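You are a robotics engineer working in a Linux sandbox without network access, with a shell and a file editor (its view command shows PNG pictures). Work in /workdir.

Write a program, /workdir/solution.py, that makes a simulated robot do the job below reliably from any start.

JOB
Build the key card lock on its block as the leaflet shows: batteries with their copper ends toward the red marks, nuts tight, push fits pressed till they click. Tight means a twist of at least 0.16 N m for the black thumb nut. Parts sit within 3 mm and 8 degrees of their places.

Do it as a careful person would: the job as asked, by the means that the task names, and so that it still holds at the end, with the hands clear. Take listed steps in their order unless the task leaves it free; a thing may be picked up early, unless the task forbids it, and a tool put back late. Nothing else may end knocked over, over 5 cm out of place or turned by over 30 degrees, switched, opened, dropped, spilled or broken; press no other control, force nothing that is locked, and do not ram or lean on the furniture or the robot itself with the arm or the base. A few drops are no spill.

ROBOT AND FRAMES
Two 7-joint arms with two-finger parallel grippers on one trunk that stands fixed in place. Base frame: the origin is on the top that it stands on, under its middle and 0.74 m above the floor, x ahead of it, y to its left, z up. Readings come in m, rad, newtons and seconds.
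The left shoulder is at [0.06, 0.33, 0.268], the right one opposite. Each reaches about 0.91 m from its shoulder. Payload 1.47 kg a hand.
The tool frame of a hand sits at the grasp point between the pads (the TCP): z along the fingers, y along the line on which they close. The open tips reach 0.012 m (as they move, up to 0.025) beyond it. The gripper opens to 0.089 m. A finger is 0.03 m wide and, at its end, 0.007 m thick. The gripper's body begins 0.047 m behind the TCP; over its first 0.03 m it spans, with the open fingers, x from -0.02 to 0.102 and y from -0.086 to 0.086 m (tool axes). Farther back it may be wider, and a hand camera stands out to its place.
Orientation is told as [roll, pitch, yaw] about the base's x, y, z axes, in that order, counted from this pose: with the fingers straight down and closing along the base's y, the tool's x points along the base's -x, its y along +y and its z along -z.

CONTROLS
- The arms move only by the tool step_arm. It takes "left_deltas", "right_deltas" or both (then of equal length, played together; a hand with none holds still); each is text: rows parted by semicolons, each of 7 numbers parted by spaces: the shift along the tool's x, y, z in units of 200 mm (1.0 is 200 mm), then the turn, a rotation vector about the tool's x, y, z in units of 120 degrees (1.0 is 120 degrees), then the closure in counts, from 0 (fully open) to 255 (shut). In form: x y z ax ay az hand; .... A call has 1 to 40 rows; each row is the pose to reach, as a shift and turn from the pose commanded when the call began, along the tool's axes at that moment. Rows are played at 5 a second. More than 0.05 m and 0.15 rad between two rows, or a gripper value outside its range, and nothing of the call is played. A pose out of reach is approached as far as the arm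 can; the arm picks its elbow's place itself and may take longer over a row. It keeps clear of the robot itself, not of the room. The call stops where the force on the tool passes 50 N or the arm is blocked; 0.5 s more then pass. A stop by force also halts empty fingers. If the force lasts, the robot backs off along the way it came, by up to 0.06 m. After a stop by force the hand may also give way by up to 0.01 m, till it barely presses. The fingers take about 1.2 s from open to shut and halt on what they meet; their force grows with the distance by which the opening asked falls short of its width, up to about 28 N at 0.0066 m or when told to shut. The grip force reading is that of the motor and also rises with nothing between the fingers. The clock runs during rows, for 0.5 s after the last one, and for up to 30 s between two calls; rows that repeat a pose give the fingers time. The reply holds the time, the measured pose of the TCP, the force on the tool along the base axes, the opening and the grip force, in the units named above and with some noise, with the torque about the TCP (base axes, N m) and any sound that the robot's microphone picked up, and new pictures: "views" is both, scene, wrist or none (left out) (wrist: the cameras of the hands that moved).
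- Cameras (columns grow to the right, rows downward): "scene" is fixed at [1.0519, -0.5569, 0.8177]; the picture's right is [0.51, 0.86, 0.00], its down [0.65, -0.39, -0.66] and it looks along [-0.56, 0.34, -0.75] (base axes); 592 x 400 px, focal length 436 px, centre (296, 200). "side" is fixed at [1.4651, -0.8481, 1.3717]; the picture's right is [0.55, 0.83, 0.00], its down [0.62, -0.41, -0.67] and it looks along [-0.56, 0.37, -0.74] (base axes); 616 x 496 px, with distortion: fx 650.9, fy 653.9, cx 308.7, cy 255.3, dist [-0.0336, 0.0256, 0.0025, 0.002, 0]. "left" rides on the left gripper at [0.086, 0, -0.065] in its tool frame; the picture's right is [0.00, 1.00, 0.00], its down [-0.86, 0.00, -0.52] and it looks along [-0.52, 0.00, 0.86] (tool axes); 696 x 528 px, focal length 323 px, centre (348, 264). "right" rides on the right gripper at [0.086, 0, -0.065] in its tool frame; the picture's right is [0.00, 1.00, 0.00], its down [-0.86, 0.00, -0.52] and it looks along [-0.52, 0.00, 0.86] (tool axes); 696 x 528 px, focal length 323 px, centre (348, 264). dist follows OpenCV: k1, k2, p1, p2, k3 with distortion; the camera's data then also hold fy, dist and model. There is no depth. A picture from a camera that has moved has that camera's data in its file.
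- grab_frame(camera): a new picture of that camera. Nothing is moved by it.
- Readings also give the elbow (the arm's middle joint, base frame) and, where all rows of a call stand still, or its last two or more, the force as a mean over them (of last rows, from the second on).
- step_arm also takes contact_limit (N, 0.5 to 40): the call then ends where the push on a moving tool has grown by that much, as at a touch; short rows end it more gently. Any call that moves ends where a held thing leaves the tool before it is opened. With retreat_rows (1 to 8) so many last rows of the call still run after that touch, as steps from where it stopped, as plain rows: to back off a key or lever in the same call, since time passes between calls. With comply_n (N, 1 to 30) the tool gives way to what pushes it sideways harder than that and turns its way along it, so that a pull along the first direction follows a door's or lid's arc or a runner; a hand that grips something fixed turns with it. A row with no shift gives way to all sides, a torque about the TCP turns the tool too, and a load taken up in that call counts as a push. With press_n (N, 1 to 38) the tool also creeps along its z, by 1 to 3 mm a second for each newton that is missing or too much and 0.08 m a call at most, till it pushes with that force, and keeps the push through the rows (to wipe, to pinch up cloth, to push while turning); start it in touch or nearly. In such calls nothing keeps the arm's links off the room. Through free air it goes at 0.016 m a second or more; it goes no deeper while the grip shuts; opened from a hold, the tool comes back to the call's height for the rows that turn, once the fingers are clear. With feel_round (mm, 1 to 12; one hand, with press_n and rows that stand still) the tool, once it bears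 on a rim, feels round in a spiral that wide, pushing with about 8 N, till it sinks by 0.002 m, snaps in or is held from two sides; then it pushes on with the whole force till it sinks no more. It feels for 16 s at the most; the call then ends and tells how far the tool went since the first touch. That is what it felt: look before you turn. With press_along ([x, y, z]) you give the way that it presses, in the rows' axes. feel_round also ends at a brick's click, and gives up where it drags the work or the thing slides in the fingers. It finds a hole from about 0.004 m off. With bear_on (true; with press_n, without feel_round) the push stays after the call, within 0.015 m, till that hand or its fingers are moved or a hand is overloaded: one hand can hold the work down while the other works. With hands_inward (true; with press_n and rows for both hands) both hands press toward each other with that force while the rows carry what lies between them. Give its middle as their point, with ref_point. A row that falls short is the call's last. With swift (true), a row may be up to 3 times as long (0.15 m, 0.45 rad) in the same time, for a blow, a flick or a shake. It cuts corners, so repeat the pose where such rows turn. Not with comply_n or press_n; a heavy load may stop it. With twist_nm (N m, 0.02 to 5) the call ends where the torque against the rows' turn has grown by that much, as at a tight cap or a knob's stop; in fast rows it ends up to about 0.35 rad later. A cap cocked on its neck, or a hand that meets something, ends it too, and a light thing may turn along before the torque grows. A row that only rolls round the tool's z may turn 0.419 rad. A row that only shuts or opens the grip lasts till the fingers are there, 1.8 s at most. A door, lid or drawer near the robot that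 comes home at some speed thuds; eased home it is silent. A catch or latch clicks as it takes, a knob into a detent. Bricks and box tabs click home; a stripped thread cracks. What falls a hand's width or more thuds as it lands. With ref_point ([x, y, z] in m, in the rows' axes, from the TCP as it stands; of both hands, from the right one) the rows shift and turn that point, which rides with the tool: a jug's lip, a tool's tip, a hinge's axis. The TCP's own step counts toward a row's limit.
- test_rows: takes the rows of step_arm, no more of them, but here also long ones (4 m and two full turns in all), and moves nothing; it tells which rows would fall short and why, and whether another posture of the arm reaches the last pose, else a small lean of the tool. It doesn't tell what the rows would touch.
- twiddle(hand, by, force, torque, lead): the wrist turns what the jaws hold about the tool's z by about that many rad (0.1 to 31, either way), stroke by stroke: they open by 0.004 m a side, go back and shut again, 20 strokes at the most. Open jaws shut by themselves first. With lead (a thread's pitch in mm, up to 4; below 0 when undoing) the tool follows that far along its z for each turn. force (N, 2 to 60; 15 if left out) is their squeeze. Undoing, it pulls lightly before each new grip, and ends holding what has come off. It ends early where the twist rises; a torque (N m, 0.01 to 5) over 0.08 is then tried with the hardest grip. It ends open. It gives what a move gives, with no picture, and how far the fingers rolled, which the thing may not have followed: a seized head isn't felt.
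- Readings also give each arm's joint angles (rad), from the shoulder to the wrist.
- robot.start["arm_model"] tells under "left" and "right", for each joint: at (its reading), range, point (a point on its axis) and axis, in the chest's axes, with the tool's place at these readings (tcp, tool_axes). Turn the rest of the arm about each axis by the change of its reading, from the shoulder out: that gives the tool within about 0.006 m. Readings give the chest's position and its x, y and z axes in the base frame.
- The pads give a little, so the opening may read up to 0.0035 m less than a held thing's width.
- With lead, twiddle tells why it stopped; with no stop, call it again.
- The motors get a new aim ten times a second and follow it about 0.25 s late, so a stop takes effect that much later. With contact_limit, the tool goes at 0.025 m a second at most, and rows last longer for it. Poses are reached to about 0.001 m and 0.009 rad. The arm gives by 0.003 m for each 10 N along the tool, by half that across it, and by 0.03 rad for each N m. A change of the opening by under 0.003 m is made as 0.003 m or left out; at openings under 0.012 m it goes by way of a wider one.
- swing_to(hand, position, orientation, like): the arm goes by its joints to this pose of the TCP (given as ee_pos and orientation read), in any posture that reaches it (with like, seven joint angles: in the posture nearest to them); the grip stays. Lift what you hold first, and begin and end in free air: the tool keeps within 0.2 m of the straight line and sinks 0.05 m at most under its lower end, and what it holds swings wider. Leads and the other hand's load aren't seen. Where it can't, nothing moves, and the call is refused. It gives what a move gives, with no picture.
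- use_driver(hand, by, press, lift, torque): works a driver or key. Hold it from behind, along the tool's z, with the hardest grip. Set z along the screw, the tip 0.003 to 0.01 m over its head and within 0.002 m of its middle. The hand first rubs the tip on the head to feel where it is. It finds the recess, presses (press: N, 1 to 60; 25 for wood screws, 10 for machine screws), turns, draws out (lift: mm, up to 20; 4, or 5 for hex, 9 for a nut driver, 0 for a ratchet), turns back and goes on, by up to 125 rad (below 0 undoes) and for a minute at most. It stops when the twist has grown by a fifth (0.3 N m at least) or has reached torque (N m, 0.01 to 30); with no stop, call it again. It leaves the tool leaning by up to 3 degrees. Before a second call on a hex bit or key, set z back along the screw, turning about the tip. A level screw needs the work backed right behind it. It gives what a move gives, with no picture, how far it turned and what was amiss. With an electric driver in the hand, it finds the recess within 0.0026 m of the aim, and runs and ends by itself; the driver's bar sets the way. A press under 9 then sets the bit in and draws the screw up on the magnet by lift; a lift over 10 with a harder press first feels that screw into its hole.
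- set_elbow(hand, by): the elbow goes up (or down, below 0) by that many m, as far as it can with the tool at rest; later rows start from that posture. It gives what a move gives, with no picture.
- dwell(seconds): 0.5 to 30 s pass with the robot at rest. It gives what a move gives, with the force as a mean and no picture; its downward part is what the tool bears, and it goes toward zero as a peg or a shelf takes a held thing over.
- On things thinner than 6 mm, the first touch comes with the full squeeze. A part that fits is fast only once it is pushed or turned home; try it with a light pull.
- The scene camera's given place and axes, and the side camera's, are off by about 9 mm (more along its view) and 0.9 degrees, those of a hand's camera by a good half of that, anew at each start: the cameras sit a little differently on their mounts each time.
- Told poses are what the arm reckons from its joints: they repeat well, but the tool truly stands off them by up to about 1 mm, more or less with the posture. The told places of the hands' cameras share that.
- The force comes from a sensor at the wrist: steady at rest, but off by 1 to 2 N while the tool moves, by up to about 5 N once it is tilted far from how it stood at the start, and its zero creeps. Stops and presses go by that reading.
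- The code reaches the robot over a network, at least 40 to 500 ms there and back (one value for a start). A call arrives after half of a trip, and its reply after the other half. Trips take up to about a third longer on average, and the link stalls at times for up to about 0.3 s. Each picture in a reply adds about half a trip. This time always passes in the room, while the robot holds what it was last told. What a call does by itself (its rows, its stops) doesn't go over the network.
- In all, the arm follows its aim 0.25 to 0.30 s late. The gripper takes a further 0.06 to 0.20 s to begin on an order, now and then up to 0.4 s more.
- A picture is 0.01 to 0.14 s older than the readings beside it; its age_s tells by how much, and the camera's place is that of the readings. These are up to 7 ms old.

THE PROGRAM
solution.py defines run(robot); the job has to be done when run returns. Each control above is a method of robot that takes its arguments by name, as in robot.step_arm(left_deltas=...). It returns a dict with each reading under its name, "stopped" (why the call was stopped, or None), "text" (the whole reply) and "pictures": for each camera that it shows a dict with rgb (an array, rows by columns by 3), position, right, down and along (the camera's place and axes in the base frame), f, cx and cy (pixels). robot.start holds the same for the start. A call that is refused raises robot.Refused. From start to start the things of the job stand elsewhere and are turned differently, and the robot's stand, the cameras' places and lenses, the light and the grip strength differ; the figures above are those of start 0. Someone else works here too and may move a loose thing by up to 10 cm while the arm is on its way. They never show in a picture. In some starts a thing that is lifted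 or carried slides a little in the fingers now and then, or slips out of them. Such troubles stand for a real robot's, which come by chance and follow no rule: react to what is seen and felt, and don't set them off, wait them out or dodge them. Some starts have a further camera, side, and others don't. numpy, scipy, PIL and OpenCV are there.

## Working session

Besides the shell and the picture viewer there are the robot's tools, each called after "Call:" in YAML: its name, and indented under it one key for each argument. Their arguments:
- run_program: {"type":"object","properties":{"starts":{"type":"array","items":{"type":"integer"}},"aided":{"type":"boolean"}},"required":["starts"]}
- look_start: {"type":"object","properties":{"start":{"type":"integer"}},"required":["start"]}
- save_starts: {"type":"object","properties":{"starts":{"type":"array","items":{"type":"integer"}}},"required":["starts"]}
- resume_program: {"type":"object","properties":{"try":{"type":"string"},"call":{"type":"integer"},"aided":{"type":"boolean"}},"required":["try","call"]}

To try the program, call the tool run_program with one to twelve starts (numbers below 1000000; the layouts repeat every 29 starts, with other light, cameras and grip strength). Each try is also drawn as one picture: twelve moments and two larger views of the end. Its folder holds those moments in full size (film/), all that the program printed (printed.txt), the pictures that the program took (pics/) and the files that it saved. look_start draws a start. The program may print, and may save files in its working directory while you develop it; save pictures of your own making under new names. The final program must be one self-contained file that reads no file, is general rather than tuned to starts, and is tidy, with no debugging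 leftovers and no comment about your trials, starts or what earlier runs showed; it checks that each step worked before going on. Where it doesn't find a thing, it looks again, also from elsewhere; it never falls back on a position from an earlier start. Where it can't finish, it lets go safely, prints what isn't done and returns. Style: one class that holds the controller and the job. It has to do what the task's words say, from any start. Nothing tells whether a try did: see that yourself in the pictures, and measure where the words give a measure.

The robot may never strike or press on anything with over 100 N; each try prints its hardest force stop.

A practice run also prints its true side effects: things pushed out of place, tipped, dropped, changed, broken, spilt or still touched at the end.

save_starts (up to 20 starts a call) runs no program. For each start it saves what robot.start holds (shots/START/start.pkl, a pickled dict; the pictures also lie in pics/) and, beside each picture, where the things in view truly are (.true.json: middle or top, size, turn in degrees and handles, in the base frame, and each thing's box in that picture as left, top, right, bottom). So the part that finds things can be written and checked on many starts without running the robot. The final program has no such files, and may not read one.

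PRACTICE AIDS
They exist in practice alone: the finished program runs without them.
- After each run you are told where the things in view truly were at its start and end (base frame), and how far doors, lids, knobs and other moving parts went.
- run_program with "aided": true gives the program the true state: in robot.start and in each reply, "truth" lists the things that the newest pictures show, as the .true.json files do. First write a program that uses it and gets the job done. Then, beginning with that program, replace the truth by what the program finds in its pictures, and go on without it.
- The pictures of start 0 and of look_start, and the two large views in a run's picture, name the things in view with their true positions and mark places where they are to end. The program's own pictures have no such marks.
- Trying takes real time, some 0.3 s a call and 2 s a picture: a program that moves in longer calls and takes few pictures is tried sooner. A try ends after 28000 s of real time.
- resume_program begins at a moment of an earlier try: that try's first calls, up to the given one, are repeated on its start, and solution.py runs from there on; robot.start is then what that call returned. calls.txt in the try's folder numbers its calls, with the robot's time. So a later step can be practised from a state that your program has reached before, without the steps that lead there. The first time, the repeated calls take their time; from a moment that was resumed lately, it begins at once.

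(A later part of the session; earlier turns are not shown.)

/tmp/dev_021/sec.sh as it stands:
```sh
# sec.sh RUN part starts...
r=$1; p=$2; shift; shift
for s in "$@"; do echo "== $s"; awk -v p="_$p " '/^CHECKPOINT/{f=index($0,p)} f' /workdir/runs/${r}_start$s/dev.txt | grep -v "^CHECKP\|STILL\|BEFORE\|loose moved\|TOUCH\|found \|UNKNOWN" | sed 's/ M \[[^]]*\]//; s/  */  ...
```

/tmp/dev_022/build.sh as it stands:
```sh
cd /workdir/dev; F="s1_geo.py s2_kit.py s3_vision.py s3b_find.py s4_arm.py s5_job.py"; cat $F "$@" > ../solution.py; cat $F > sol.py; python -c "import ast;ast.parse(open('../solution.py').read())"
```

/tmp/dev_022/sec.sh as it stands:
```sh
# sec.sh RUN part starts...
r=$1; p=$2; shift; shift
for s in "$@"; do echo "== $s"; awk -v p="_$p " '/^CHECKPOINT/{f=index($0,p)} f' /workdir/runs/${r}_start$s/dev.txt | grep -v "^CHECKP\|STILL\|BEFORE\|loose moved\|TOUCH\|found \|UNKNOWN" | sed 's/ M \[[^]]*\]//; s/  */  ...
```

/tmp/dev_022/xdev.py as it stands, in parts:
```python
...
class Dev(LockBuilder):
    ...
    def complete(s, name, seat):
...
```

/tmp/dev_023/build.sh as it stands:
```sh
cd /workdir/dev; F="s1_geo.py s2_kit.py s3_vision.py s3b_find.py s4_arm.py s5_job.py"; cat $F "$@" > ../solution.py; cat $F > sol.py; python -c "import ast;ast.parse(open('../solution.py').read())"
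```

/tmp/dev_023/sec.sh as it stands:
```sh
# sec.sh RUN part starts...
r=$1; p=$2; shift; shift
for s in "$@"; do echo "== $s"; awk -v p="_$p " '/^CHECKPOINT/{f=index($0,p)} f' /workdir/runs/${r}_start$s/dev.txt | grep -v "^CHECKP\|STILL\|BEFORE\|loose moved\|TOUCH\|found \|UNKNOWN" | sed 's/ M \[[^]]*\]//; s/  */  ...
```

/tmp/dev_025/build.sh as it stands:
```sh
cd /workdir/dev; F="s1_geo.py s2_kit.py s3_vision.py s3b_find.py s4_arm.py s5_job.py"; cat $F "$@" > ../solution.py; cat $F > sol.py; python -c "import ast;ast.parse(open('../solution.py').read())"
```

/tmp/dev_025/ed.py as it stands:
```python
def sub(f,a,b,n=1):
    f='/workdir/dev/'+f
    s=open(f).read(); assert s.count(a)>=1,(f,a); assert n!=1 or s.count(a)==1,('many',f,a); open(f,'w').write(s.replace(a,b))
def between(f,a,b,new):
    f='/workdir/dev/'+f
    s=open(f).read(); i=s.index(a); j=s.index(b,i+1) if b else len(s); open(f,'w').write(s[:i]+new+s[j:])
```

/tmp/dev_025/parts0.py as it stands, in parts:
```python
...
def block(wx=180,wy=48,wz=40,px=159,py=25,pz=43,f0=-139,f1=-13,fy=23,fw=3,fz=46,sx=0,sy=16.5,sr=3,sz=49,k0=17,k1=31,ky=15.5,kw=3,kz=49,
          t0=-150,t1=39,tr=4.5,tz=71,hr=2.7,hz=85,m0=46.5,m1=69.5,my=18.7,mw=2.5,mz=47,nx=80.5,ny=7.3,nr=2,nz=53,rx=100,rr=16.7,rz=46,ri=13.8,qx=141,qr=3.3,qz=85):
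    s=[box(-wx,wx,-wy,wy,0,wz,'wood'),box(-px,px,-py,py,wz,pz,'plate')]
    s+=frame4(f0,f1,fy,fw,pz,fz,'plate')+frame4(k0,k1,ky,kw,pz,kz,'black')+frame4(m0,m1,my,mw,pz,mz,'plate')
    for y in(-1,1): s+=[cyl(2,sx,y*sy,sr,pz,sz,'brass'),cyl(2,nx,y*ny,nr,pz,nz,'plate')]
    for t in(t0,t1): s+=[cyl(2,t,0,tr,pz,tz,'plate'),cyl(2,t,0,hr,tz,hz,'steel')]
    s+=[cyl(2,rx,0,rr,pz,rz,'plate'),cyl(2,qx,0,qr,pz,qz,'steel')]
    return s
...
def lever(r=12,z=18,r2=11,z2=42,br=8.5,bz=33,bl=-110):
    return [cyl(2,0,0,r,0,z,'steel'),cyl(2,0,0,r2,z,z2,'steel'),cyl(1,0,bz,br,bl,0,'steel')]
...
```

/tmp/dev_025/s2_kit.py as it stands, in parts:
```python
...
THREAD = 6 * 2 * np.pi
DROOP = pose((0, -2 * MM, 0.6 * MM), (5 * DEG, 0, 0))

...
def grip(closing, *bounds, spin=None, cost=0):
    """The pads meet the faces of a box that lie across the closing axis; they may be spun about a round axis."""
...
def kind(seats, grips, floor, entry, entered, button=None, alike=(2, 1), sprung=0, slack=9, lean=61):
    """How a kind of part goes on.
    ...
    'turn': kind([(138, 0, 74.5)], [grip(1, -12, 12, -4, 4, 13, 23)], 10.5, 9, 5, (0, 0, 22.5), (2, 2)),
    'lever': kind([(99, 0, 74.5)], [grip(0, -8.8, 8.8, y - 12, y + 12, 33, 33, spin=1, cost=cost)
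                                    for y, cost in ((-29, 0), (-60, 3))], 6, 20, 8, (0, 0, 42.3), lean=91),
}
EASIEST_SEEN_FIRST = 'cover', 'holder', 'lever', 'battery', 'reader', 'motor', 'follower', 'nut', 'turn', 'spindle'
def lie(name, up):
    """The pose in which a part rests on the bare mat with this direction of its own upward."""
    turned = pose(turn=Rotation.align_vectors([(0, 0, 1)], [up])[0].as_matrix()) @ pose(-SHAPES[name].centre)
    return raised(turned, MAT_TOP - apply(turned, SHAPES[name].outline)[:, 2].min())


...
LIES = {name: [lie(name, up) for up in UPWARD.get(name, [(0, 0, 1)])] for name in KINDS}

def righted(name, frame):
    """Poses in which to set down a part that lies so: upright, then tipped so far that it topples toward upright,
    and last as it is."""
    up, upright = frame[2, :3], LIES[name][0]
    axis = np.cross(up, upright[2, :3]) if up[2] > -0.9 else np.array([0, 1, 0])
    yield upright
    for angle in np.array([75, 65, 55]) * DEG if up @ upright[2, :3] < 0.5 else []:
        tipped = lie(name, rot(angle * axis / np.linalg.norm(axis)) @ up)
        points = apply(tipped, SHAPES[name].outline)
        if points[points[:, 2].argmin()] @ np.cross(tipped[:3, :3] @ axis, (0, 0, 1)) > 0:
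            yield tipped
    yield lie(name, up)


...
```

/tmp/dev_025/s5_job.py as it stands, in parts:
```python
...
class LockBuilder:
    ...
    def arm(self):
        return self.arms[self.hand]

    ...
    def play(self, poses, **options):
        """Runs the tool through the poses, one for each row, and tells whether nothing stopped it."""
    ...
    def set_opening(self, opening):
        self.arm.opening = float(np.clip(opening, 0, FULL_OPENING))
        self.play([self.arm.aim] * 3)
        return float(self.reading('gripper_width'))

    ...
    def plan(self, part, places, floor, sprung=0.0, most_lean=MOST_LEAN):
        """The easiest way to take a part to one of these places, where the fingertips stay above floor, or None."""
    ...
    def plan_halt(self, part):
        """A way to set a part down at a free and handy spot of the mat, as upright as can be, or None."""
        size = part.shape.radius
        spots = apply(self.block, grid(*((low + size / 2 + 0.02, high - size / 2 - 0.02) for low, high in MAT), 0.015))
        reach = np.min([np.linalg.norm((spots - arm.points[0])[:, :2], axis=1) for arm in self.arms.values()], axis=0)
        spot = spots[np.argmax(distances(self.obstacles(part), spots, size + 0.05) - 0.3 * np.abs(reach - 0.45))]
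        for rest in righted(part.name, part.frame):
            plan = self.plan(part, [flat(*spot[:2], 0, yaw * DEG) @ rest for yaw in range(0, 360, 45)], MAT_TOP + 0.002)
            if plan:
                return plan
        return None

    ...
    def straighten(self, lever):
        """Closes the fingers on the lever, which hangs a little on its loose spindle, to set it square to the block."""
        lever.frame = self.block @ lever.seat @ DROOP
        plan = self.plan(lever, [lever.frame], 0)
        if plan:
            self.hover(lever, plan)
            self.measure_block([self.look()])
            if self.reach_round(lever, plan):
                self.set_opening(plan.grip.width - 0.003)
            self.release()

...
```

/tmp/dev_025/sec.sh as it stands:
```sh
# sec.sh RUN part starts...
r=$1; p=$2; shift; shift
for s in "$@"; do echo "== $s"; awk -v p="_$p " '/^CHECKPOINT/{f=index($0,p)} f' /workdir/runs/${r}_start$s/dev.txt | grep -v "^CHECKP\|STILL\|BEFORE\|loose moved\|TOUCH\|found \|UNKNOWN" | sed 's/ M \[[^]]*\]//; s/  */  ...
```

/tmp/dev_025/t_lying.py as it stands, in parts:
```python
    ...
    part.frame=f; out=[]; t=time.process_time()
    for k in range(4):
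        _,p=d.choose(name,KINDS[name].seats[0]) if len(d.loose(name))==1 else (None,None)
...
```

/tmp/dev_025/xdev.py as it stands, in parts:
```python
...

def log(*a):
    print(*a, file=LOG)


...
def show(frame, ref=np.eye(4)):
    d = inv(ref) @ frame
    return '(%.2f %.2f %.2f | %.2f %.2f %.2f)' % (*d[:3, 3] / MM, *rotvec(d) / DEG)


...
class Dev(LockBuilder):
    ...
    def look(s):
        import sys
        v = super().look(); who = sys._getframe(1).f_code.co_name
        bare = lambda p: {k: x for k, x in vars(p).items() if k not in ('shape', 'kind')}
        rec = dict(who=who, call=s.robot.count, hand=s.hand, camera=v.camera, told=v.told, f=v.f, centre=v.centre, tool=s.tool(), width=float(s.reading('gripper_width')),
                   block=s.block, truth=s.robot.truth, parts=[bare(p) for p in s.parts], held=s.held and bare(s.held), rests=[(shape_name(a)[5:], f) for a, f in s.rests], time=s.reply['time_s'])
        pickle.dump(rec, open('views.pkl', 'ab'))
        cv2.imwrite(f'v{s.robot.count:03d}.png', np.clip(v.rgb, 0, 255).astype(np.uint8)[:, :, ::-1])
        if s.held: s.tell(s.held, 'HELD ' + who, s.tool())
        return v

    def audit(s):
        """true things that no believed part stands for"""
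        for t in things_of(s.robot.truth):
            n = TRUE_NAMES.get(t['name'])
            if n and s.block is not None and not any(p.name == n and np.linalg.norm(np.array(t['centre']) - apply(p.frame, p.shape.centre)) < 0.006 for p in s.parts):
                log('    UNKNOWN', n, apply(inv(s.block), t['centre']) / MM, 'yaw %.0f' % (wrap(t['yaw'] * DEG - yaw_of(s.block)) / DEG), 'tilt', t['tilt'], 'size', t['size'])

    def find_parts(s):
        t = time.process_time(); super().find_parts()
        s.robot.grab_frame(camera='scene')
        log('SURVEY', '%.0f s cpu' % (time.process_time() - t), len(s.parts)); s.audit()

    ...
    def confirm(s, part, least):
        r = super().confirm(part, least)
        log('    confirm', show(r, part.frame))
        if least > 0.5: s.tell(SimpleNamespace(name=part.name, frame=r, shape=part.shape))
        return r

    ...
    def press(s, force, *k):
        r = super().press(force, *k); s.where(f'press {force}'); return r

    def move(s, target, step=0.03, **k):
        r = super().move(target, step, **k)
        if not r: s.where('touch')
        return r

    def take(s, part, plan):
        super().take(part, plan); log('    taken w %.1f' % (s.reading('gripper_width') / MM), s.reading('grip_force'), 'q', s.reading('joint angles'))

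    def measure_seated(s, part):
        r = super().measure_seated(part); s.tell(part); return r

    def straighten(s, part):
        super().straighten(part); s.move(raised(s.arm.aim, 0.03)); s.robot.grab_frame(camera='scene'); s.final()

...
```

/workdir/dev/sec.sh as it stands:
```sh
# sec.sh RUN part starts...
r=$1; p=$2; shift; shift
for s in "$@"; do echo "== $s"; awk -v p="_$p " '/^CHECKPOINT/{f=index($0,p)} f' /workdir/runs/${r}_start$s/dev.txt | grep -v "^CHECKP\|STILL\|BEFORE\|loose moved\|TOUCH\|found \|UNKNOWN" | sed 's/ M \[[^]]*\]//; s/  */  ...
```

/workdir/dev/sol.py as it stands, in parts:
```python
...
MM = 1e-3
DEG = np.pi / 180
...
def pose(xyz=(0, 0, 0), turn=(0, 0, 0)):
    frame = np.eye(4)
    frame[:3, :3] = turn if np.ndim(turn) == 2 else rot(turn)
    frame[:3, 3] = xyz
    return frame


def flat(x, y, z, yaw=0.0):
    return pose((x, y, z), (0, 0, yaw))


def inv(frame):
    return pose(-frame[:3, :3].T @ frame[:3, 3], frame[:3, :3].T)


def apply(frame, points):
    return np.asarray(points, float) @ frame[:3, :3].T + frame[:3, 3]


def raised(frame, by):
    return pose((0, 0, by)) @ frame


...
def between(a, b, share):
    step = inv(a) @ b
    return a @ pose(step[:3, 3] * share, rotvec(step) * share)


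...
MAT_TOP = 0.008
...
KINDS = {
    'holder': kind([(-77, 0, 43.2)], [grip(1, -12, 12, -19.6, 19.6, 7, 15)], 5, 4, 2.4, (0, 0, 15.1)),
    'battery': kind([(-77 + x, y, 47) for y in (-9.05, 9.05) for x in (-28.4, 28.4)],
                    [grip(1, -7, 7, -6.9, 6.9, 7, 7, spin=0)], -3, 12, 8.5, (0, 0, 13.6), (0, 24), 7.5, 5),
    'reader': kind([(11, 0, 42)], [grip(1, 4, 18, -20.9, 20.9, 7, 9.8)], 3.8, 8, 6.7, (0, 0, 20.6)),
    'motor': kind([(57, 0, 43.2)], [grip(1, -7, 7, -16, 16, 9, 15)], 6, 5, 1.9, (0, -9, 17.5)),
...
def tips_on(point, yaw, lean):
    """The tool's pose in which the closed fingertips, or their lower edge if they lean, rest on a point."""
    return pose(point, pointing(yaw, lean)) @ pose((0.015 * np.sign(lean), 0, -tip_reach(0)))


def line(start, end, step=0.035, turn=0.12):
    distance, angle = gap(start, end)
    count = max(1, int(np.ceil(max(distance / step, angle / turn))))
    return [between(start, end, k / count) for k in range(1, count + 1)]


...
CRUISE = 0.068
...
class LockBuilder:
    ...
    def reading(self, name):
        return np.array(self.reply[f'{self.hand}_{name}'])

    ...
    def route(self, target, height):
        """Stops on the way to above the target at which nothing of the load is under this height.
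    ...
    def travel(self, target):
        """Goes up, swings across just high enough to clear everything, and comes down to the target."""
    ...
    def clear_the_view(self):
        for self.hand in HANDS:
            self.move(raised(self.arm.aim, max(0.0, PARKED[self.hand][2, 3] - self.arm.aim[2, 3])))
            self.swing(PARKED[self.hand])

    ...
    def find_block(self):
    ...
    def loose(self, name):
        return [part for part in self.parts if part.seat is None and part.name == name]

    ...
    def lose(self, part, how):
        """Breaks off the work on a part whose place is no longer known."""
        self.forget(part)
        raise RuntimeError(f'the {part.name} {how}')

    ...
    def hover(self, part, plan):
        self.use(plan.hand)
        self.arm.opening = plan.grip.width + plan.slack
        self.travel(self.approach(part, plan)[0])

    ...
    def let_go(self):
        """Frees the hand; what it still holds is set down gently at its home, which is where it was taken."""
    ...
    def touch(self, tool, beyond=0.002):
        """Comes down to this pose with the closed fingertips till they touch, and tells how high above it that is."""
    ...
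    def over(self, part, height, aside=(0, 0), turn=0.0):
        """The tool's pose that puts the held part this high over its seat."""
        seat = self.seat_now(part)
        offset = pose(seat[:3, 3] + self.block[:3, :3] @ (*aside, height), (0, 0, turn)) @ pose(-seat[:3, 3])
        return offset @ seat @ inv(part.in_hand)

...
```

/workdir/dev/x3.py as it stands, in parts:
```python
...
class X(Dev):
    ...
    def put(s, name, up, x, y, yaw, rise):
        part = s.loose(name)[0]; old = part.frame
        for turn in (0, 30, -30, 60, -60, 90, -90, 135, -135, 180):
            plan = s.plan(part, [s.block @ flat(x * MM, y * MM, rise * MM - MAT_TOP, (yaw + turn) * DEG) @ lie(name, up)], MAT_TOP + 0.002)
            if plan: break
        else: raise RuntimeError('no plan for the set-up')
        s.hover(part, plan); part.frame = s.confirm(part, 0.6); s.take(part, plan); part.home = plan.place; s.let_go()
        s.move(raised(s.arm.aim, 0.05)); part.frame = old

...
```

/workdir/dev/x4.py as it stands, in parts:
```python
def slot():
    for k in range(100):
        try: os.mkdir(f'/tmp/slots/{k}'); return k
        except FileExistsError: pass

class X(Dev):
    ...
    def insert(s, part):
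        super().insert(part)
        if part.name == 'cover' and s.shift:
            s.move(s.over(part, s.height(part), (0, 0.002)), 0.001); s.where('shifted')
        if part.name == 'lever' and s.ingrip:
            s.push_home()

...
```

```bash
cd /workdir; for s in 116 117 118 119 120; do grep "^VARIANT\|^GAUGE\|lifted\|shifted" runs/026_start$s/dev.txt | sed 's/  */ /g; s/\(\.[0-9]\)[0-9]\([ )]\)/\1\2/g; s/GAUGE//; s/ 0\.3 y/ y/; s/ -0\.3 y0 t0//'; done; sh dev/sec.sh 026 lever 119 | cut -c1-150 | head -30
```

```text
VARIANT E
 first (2.5 -1.9 0.7 | 2.1 0.0 -2.9) cov -0.3 f 0.4 -0.1 y2 t2|s 0.8 -0.9 0.8 y2 t6|c 0.0 0.0|l 4.8 -4.3 -3.7 y2 t6 [0.073, 0.127]
 wait (1.0 -2.2 0.5 | 1.8 0.1 -2.3) cov -0.2 f 0.4 -0.1 y2 t2|s 0.8 -0.9 0.8 y2 t6|c 0.0 0.0|l 4.8 -4.3 -3.7 y2 t6 [0.073, 0.127]
 lifted tip [ 99.2 -28.9 99.54] F [-0.7 -2.3 0.5] M [-0.1 0.0 0.01] w 17.9
 lift0 (0.8 -0.9 0.6 | 4.1 -0.1 1.0) cov -0.2 f -0.4 1.1 y1 t0|s -0.1 -0.8 0.8 y1 t4|c 0.0 0.0|l 0.8 -3.7 -2.6 y1 t4 [0.075, 0.126]
 poked (2.2 -2.2 0.4 | 6.1 0.0 0.7) cov -0.2 f -0.6 0.1 y2 t3|s 0.7 -1.9 0.8 y2 t7|c 0.0 0.0|l 2.5 -6.0 -4.7 y2 t7 [0.07, 0.127]
 lifted tip [ 99.1 -32.0 97.57] F [-0.2 -2.5 0.3] M [-0.1 -0.0 0. ] w 17.9
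 lift3 (0.7 -1.7 0.6 | 5.4 -0.1 -0.2) cov -0.2 f -0.4 1.1 y0 t2|s -0.1 -0.8 0.8 y0 t5|c 0.0 0.0|l -0.3 -4.6 -3.7 y0 t5 [0.073, 0.127]
 wait (0.5 -1.7 0.6 | 5.4 -0.1 -0.2) cov -0.3 f -0.4 1.1 y0 t2|s -0.1 -0.8 0.8 y0 t5|c 0.0 0.0|l -0.3 -4.6 -3.7 y0 t5 [0.073, 0.127]
VARIANT B
 first (2.8 -1.9 1.1 | 6.4 0.3 -0.3) cov -0.5 f -0.3 0.4 y2 t3|s 1.0 -1.7 0.8 y2 t6|c 0.0 0.0|l 3.0 -5.0 -4.7 y2 t6 [0.072, 0.127]
 wait (2.6 -1.9 1.1 | 6.4 0.3 -0.2) cov -0.5 f -0.3 0.4 y2 t3|s 1.0 -1.7 0.8 y2 t6|c 0.0 0.0|l 3.0 -5.0 -4.7 y2 t6 [0.072, 0.127]
 lifted tip [ 98.6 -29.4 99.84] F [ 0.5 -2.3 1.2] M [ 0.0 0.0 -0.01] w 18.2
 lift0 (0.4 -1.1 0.8 | 4.5 -0.0 0.6) cov -0.6 f -1.3 0.6 y1 t1|s -0.8 -0.4 0.8 y1 t4|c 0.0 0.0|l 0.2 -3.5 -3.7 y1 t4 [0.075, 0.126]
 poked (2.2 -2.0 0.6 | 6.1 0.0 0.3) cov -0.6 f -0.3 0.4 y1 t3|s -0.0 -1.5 0.8 y1 t6|c 0.0 0.0|l 0.9 -5.6 -4.7 y1 t6 [0.072, 0.127]
 lifted tip [ 98.7 -31.2 98.24] F [-1.1 -2.8 1.1] M [-0.0 0.0 0.04] w 18.2
 lift3 (1.5 -1.8 0.1 | 5.5 -0.1 -0.5) cov -0.6 f -0.3 0.4 y0 t2|s -0.0 -1.5 0.8 y0 t6|c 0.0 0.0|l -0.1 -5.5 -4.7 y0 t6 [0.072, 0.127]
 wait (1.4 -1.8 0.1 | 5.2 -0.0 -0.8) cov -0.6 f -0.3 0.4 y0 t2|s -0.0 -1.5 0.8 y0 t6|c 0.0 0.0|l -0.1 -5.5 -4.7 y0 t6 [0.072, 0.127]
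VARIANT A
 first (2.9 -2.2 0.8 | 5.1 0.0 -2.4) cov -0.8 f 0.8 -0.4 y1 t2|s 1.4 -2.0 0.8 y1 t6|c 1.0 0.1 -0.3 y-1 t0|l 3.9 -5.3 -3.7 y1 t6 [0.073, 0.127]
 wait (2.9 -2.1 0.8 | 5.2 0.0 -2.3) cov -0.9 f 0.8 -0.4 y1 t2|s 1.4 -2.0 0.8 y1 t6|c 1.0 0.1 -0.3 y-1 t0|l 3.9 -5.3 -3.7 y1 t6 [0.073, 0.127]
 lifted tip [ 99.1 -28.9 99.56] F [-1.1 -1.9 1.3] M [-0.1 0.1 0. ] w 18.1
 lift0 (1.1 -1.0 0.5 | 4.1 -0.1 0.5) cov -0.8 f 0.7 0.6 y0 t0|s 0.3 -1.1 0.8 y0 t4|c 1.0 0.1 -0.3 y-1 t0|l 0.8 -3.5 -2.6 y0 t4 [0.076, 0.126]
 poked (1.3 -2.4 0.7 | 6.2 0.0 1.1) cov -0.9 f 0.8 -0.4 y1 t3|s 0.4 -2.1 0.8 y1 t6|c 1.0 0.1 -0.3 y-1 t0|l 1.9 -5.4 -4.7 y1 t6 [0.072, 0.127]
 lifted tip [ 99.1 -31.5 98.02] F [-0.6 -2. 1.3] M [-0.1 0.1 0. ] w 18.1
 lift3 (0.9 -2.4 0.7 | 6.2 -0.0 -0.0) cov -0.8 f 0.8 -0.4 y0 t3|s 0.4 -2.1 0.8 y0 t6|c 1.0 0.1 -0.3 y-1 t0|l -0.0 -5.6 -4.7 y0 t6 [0.072, 0.127]
 wait (0.9 -2.4 0.7 | 6.1 -0.0 -0.1) cov -0.8 f 0.8 -0.4 y0 t3|s 0.4 -2.1 0.8 y0 t6|c 1.0 0.1 -0.3 y-1 t0|l -0.0 -5.6 -4.7 y0 t6 [0.072, 0.127]
VARIANT C
 shifted (0.4 1.2 0.3 | -0.2 -0.1 0.0) F [-0.4 -2. -2.2] M [-0.0 -0.0 0. ] w 58.0
VARIANT D
 shifted (0.0 0.6 -0.0 | -0.1 -0.2 0.0) F [ 0.6 -2.4 -2. ] M [-0.0 0.1 0.11] w 57.9
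 first (2.4 -1.2 1.3 | 5.1 0.2 -2.1) cov 0.9 f 0.1 -0.4 y2 t1|s 0.6 -1.1 0.8 y2 t5|c 0.1 1.0|l 4.3 -5.3 -3.7 y2 t5 [0.074, 0.127]
 wait (2.4 -1.2 1.4 | 5.1 0.2 -2.1) cov 1.0 f 0.1 -0.4 y2 t1|s 0.6 -1.1 0.8 y2 t5|c 0.1 1.0|l 4.3 -5.3 -3.7 y2 t5 [0.074, 0.127]
 lifted tip [ 99.4 -28.7 100.17] F [-1.2 -1. 3.4] M [0.1 0.0 0.05] w 17.9
 lift0 (0.0 -1.5 0.6 | 5.0 -0.2 0.6) cov 0.9 f 0.1 -0.4 y0 t1|s -0.5 -2.0 0.8 y0 t5|c 0.1 1.0|l -0.6 -4.7 -3.7 y0 t5 [0.073, 0.127]
 poked (2.2 -1.3 1.2 | 5.3 0.2 0.6) cov 0.9 f 0.1 -0.4 y0 t1|s 0.5 -2.1 0.8 y0 t5|c 0.1 1.0|l 1.3 -5.0 -3.7 y0 t5 [0.073, 0.127]
 lifted tip [ 99.1 -32.4 98.53] F [ 0.6 -2.8 1. ] M [-0.0 -0.0 0. ] w 17.9
 lift3 (1.0 -1.4 0.9 | 5.1 0.0 0.0) cov 1.0 f 0.1 -0.4 y-1 t1|s 0.5 -2.1 0.8 y-1 t5|c 0.1 1.0|l -0.6 -4.7 -3.7 y-1 t5 [0.074, 0.126]
 wait (1.0 -1.5 1.0 | 5.1 0.0 0.0) cov 1.0 f 0.1 -0.4 y-1 t1|s 0.5 -2.1 0.8 y-1 t5|c 0.1 1.0|l -0.6 -4.7 -3.7 y-1 t5 [0.074, 0.126]
== 119
PLAN lever right cost 2.64 lean 45/45 x-axis [-0.09 0.99 0.09] tip [ 6.31 -27.83 26.69] slack 18 0.8 s at 431 s
 confirm (0.45 -0.56 0.00 | 0.00 0.00 -0.01)
 TRUE lever off by [-0.9 -1.6 -0.1] yaw 0 tilt 0
 confirm (0.30 -0.10 0.00 | 0.00 0.00 -0.06)
 [157 step_arm] stopped in row 4 (right hand): the held thing left the tool; the commanded pose is now the measured one
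 FORGET lever
TROUBLE the lever slipped out at call 157 tool (309.54 -66.61 66.35 | 99.63 105.82 49.24) q [ 0.23 1.15 0.05 1.07 0.27 0.14 -1.81]
 165 measure_block block moved (0.27 -0.33 -0.45 | 0.00 -0.01 -0.01) share 0.89 at (554.92 -108.70 7.55 | 0.01 -0.01 9.46)
INSPECT lever call 201 guess (320.94 -35.34 21.58 | -0.29 0.12 0.22) 11 s cpu 0.72/1.33 0.52/1.03 0.54/0.99 (309.09 -43.09 14.14 | -8.84 94.34 9.89)
 TRUE lever off by [-0.1 -1.9 -0.1] yaw -75 tilt 90
PLAN none lever
PLAN none lever
PLAN none lever
PLAN none lever
PLAN none lever
PLAN none lever
DRAG lever (309.09 -43.09 14.14 | -8.84 94.34 9.89)
 FORGET lever
TROUBLE the lever cannot be gripped where it seems to lie at call 201 tool (233.66 -68.93 126.50 | 168.35 -14.12 52.87) q [ 0.28 0.77 -0.01 1.43 -0.41
 209 measure_block block moved (0.52 0.09 0.41 | -0.00 0.01 0.02) share 0.96 at (555.41 -108.54 8.41 | -0.00 0.01 9.48)
INSPECT lever call 241 guess (308.55 -43.29 13.41 | -8.82 94.31 9.88) 12 s cpu 0.72/1.33 0.73/1.32 0.67/1.28 (308.54 -43.28 13.41 | -8.74 94.32 9.81)
 TRUE lever off by [ 0. -1.8 -0.1] yaw -75 tilt 90
PLAN none lever
PLAN none lever
PLAN none lever
PLAN none lever
PLAN none lever
PLAN none lever
DRAG lever (308.54 -43.28 13.41 | -8.74 94.32 9.81)
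```

```bash
cd /workdir
cat > /tmp/e.py <<'EOF'
import sys; sys.path.insert(0,'/workdir/dev')
from ed import *
J='/workdir/dev/s5_job.py'; K='/workdir/dev/s2_kit.py'
sub(K,"DROOP = pose((0, -2 * MM, 0.6 * MM), (5 * DEG, 0, 0))","DROOP = pose((0, -2.5 * MM, 0.8 * MM), (6 * DEG, 0, 0))")
sub(K,"""    'lever': kind([(99, 0, 74.5)], [grip(0, -8.8, 8.8, y - 12, y + 12, 33, 33, spin=1, cost=cost)
                                    for y, cost in ((-29, 0), (-60, 3))], 6, 20, 8, (0, 0, 42.3), lean=91),
""","""    'lever': kind([(99, 0, 74.5)], [grip(0, -8.8, 8.8, -41, -17, 33, 33, spin=1),
                                    grip(0, -8.8, 8.8, -72, -48, 33, 33, spin=1, cost=3),
                                    grip(1, 0, 0, -11.9, 11.9, 2, 14, cost=3)], 6, 20, 8, (0, 0, 42.3), lean=91),
""")
sub(K,'''def righted(name, frame):
    """Poses in which to set down a part that lies so: upright, then tipped so far that it topples toward upright,
    and last as it is."""
    up, upright = frame[2, :3], LIES[name][0]
''','''def halts(name, frame, near_side):
    """Poses in which to set down a part that lies so: upright, then tipped so far that it topples toward upright,
    and last as it is. The lever can't stand on the bare mat, so it is rolled till the side is up that the hand can
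    get at on the block."""
    up, upright = frame[2, :3], LIES[name][0]
    if name == 'lever':
        yield from (lie(name, way) for way in ((near_side, 0.02, -0.08), (0, 0, -1), up))
        return
''')
sub(J,"for rest in righted(part.name, part.frame):","for rest in halts(part.name, part.frame, np.sign(apply(inv(self.block), self.arm.points[0])[0] - 0.1)):")
sub(J,'''        """Closes the fingers on the lever, which hangs a little on its loose spindle, to set it square to the block."""''',
'''        """Sets the lever, which hangs on its loose spindle, square and upright, with the play behind it taken up."""''')
sub(J,"""                self.set_opening(plan.grip.width - 0.003)
""","""                self.set_opening(plan.grip.width - 0.006)
                upright = self.block @ lever.seat @ pose((0, 1.5 * MM, 0)) @ plan.grasp
                self.play(line(self.arm.aim, upright, 0.001, 0.01) + [upright] * 2)
""")
EOF
python3 /tmp/e.py; sh dev/build.sh; sed -i 's/for k in range(4):/for k in range(5):/' dev/t_lying.py; (timeout 550 python3 dev/t_lying.py lever 1 > /tmp/l1.txt 2>&1 &) ; timeout 550 python3 dev/t_lying.py lever > /tmp/l2.txt 2>&1; sleep 15; cat /tmp/l1.txt /tmp/l2.txt
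```

```text
lever 0 room 35 | NONE | 7 s
lever 3 room 39 | NONE | 6 s
lever 7 room 25 | NONE | 9 s
lever 9 room 40 | direct left 8.2 lean 5/90 | 1 s
lever 12 room 35 | NONE | 6 s
lever 22 room 29 | halt left 5.1 lean 22/48 tilt 42 > direct left 0.3 lean 6/7 | 6 s
lever 0 room 35 | NONE | 6 s
lever 3 room 59 | NONE | 6 s
lever 7 room 12 | halt right 1.3 lean 10/10 tilt 95 > direct right 7.9 lean 39/90 | 8 s
lever 9 room 59 | direct left 8.5 lean 5/90 | 1 s
lever 12 room 17 | halt right 2.7 lean 14/14 tilt 95 > direct right 7.9 lean 39/90 | 6 s
lever 22 room 14 | halt left 6.0 lean 29/49 tilt 42 > direct left 0.3 lean 6/7 | 6 sTraceback (most recent call last):
  File "/tmp/e.py", line 4, in <module>
    sub(K,"DROOP = pose((0, -2 * MM, 0.6 * MM), (5 * DEG, 0, 0))","DROOP = pose((0, -2.5 * MM, 0.8 * MM), (6 * DEG, 0, 0))")
    ~~~^^^^^^^^^^^^^^^^^^^^^^^^^^^^^^^^^^^^^^^^^^^^^^^^^^^^^^^^^^^^^^^^^^^^^^^^^^^^^^^^^^^^^^^^^^^^^^^^^^^^^^^^^^^^^^^^^^^^^
  File "/workdir/dev/ed.py", line 3, in sub
    s=open(f).read(); assert s.count(a)>=1,(f,a); assert n!=1 or s.count(a)==1,('many',f,a); open(f,'w').write(s.replace(a,b))
      ~~~~^^^
FileNotFoundError: [Errno 2] No such file or directory: '/workdir/dev//workdir/dev/s2_kit.py'
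```

```bash
cd /workdir; sed -i "s#J='/workdir/dev/s5_job.py'; K='/workdir/dev/s2_kit.py'#J='s5_job.py'; K='s2_kit.py'#" /tmp/e.py; python3 /tmp/e.py; sh dev/build.sh; (timeout 550 python3 dev/t_lying.py lever 1 > /tmp/l1.txt 2>&1 &) ; timeout 550 python3 dev/t_lying.py lever > /tmp/l2.txt 2>&1; sleep 15; cat /tmp/l1.txt /tmp/l2.txt
```

```text
lever 0 room 35 | halt right 6.9 lean 50/50 tilt 95 > halt right 6.3 lean 25/60 tilt 180 > halt right 9.9 lean 52/33 tilt 95 > direct right 8.0 lean 39/90 | 7 s
lever 3 room 39 | halt right 6.1 lean 33/33 tilt 95 > direct right 7.9 lean 39/90 | 4 s
lever 7 room 25 | halt right 4.3 lean 27/27 tilt 95 > halt right 6.3 lean 25/60 tilt 180 > halt right 8.3 lean 52/33 tilt 95 > direct right 8.3 lean 39/90 | 6 s
lever 9 room 40 | direct left 8.2 lean 5/90 | 1 s
lever 12 room 35 | NONE | 5 s
lever 22 room 29 | halt left 6.6 lean 25/60 tilt 180 > halt left 6.3 lean 52/33 tilt 95 > direct left 9.5 lean 46/90 | 4 s
lever 0 room 35 | NONE | 10 s
lever 3 room 59 | NONE | 10 s
lever 7 room 12 | halt right 1.3 lean 10/10 tilt 95 > direct right 7.9 lean 39/90 | 3 s
lever 9 room 59 | direct left 8.5 lean 5/90 | 1 s
lever 12 room 17 | halt right 2.7 lean 14/14 tilt 95 > direct right 7.9 lean 39/90 | 3 s
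lever 22 room 14 | halt left 6.7 lean 25/60 tilt 180 > halt left 6.3 lean 52/33 tilt 95 > direct left 9.5 lean 46/90 | 3 s
```

```bash
cd /workdir; grep -h "TROUBLE.*slipped" runs/02[1-6]_*/dev.txt | cut -c1-90; cat > dev/x5.py <<'EOF'

def slot():
    for k in range(100):
        try: os.mkdir(f'/tmp/slots/{k}'); return k
        except FileExistsError: pass

class X(Dev):
    most, longest, drop = 6, 1700, None
    def line_up(s, part):
        if s.drop is not None:
            share, s.drop = s.drop, None
            if share > 0:
                stops = s.route(s.over(part, part.kind.entry + 0.012), CRUISE + 0.028 * (share > 0.5))
                at = between(stops[0], stops[-1], share)
                s.travel(at) if share > 0.05 else s.move(at)
            log('DROP', part.name, share, show(part.frame, s.block))
            s.held = None; s.set_opening(float(s.reading('gripper_width')) + 0.008); s.lose(part, 'was dropped')
        super().line_up(part)

    def put(s, name, up, x, y, yaw, rise):
        part = s.loose(name)[0]; old = part.frame
        for turn in (0, 30, -30, 60, -60, 90, -90, 135, -135, 180):
            plan = s.plan(part, [s.block @ flat(x * MM, y * MM, rise * MM - MAT_TOP, (yaw + turn) * DEG) @ lie(name, up)], MAT_TOP + 0.002)
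            if plan: break
        else: raise RuntimeError('no plan for the set-up')
        s.hover(part, plan); part.frame = s.confirm(part, 0.6); s.take(part, plan); part.home = plan.place; s.let_go()
        s.move(raised(s.arm.aim, 0.05)); part.frame = old

    def shove(s, name, y):
        part = s.loose(name)[0]; way = s.block[:3, 1] * np.sign(y)
        point = apply(part.frame, (0, -np.sign(y) * part.shape.high[1], part.shape.high[2]))
        s.touch(tips_on(point, np.arctan2(way[1], way[0]), 25 * DEG), 0.008)
        s.press(6, line(s.arm.aim, pose(way * abs(y) * MM) @ s.arm.aim, 0.002))
        s.move(raised(s.arm.aim, 0.04), 0.01)

U = (0, 0, 1)
def M(*names): return [('mount', n, None) for n in names]
def D(name, share): return [('mount', name, share)]
exec(open('/tmp/tests.py').read())

def run(robot):
    import traceback
    try:
        k = slot(); d = X(robot); d.clear_the_view(); d.find_block(); d.find_parts()
        for how, name, *a in TESTS[k % len(TESTS)]:
            log('TEST', how, name, a, '%.0f s' % d.reply['time_s']); d.mishaps = 0
            try:
                if how == 'mount':
                    d.drop = a[0]; seats = KINDS[name].seats[::-1 if name == 'nut' else 1]
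                    part = d.complete(name, seats[sum(p.name == name and p.seat is not None for p in d.parts)]); d.measure_seated(part); log('MOUNTED', name)
                    if name == 'lever': d.straighten(part)
                else:
                    getattr(d, how)(name, *a); d.robot.grab_frame(camera='scene'); d.audit()
            except (RuntimeError, TimeoutError) as e:
                log('FAILED', name, repr(e)); d.let_go()
            if d.reply['time_s'] > d.longest: break
        log('END', d.reply['time_s'])
    except Exception:
        log(traceback.format_exc()); print('EXC')
EOF
cat > /tmp/tests.py <<'EOF'
TESTS = [
  [('shove', 'cover', 32)] + D('follower', 0.3) + D('spindle', 0.0) + M('cover') + D('turn', 0.6) + D('lever', 0.0),
  D('follower', 0.7) + D('spindle', 0.03) + [('shove', 'cover', 28)] + M('cover') + D('turn', 0.3) + D('lever', 0.03),
  M('follower') + D('spindle', 0.3) + D('cover', 0.03) + D('turn', 0.9) + D('lever', 0.3),
  M('follower') + D('spindle', 0.6) + D('cover', 0.3) + M('turn') + D('lever', 0.6),
  M('follower') + [('put', 'spindle', U, 215, -180, 20, 0)] + M('spindle') + D('cover', 0.6) + M('turn') + [('put', 'lever', U, 290, -150, 0, 0)] + M('lever'),
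  D('follower', 0.95) + D('spindle', 0.9) + M('cover') + D('nut', 0.8) + D('lever', 0.9),
  D('holder', 0.3) + D('battery', 0.03) + D('battery', 0.7) + D('battery', 0.95) + D('reader', 0.5) + D('motor', 0.8),
  D('holder', 0.7) + D('battery', 0.3) + D('battery', 0.85) + D('reader', 0.8) + D('motor', 0.5),
  D('holder', 0.5) + D('battery', 0.0) + D('battery', 0.5) + D('reader', 0.03) + D('motor', 0.03) + [('put', 'nut', (1, 0, 0), -230, -208, 0, 1)] + M('cover', 'nut'),
  D('holder', 0.95) + D('reader', 0.95) + [('put', 'motor', (1, 0, 0), -230, -208, 0, 1)] + M('motor') + D('cover', 0.9),
]
EOF
python3 - <<'EOF'
s=open('/workdir/dev/x5.py').read().replace("exec(open('/tmp/tests.py').read())",open('/tmp/tests.py').read()); open('/tmp/x5.py','w').write(s)
EOF
cat > dev/go5.sh <<'EOF'
python3 -c "
s=open('/workdir/dev/x5.py').read().replace(\"exec(open('/tmp/tests.py').read())\",open('/tmp/tests.py').read()); open('/tmp/x5.py','w').write(s)"
rm -rf /tmp/slots; mkdir -m 777 /tmp/slots; sh /workdir/dev/build.sh xdev.py /tmp/x5.py; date
EOF
sed -i 's/^def log(\*a):/def print(*a, _p=print, **k):\n    _p(*a, file=LOG)\n\n\ndef log(*a):/' dev/xdev.py; sh dev/go5.sh
```

```text
TROUBLE the motor slipped out at call 274 tool (-59.74 -201.48 133.86 | 146.52 104.12 0.12
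TROUBLE the battery slipped out at call 290 tool (71.17 -15.89 148.30 | 0.63 172.21 -0.30)
TROUBLE the battery slipped out at call 122 tool (-245.57 -83.70 89.30 | 179.88 0.52 -0.07
TROUBLE the battery slipped out at call 157 tool (-209.28 -62.30 113.37 | 106.94 138.69 -6
TROUBLE the turn slipped out at call 414 tool (154.31 -199.78 95.93 | 172.62 51.00 -0.02) 
TROUBLE the follower slipped out at call 63 tool (101.21 -0.26 95.60 | 176.40 -0.09 34.93)
TROUBLE the lever slipped out at call 157 tool (309.54 -66.61 66.35 | 99.63 105.82 49.24) 
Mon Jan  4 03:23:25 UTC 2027
```

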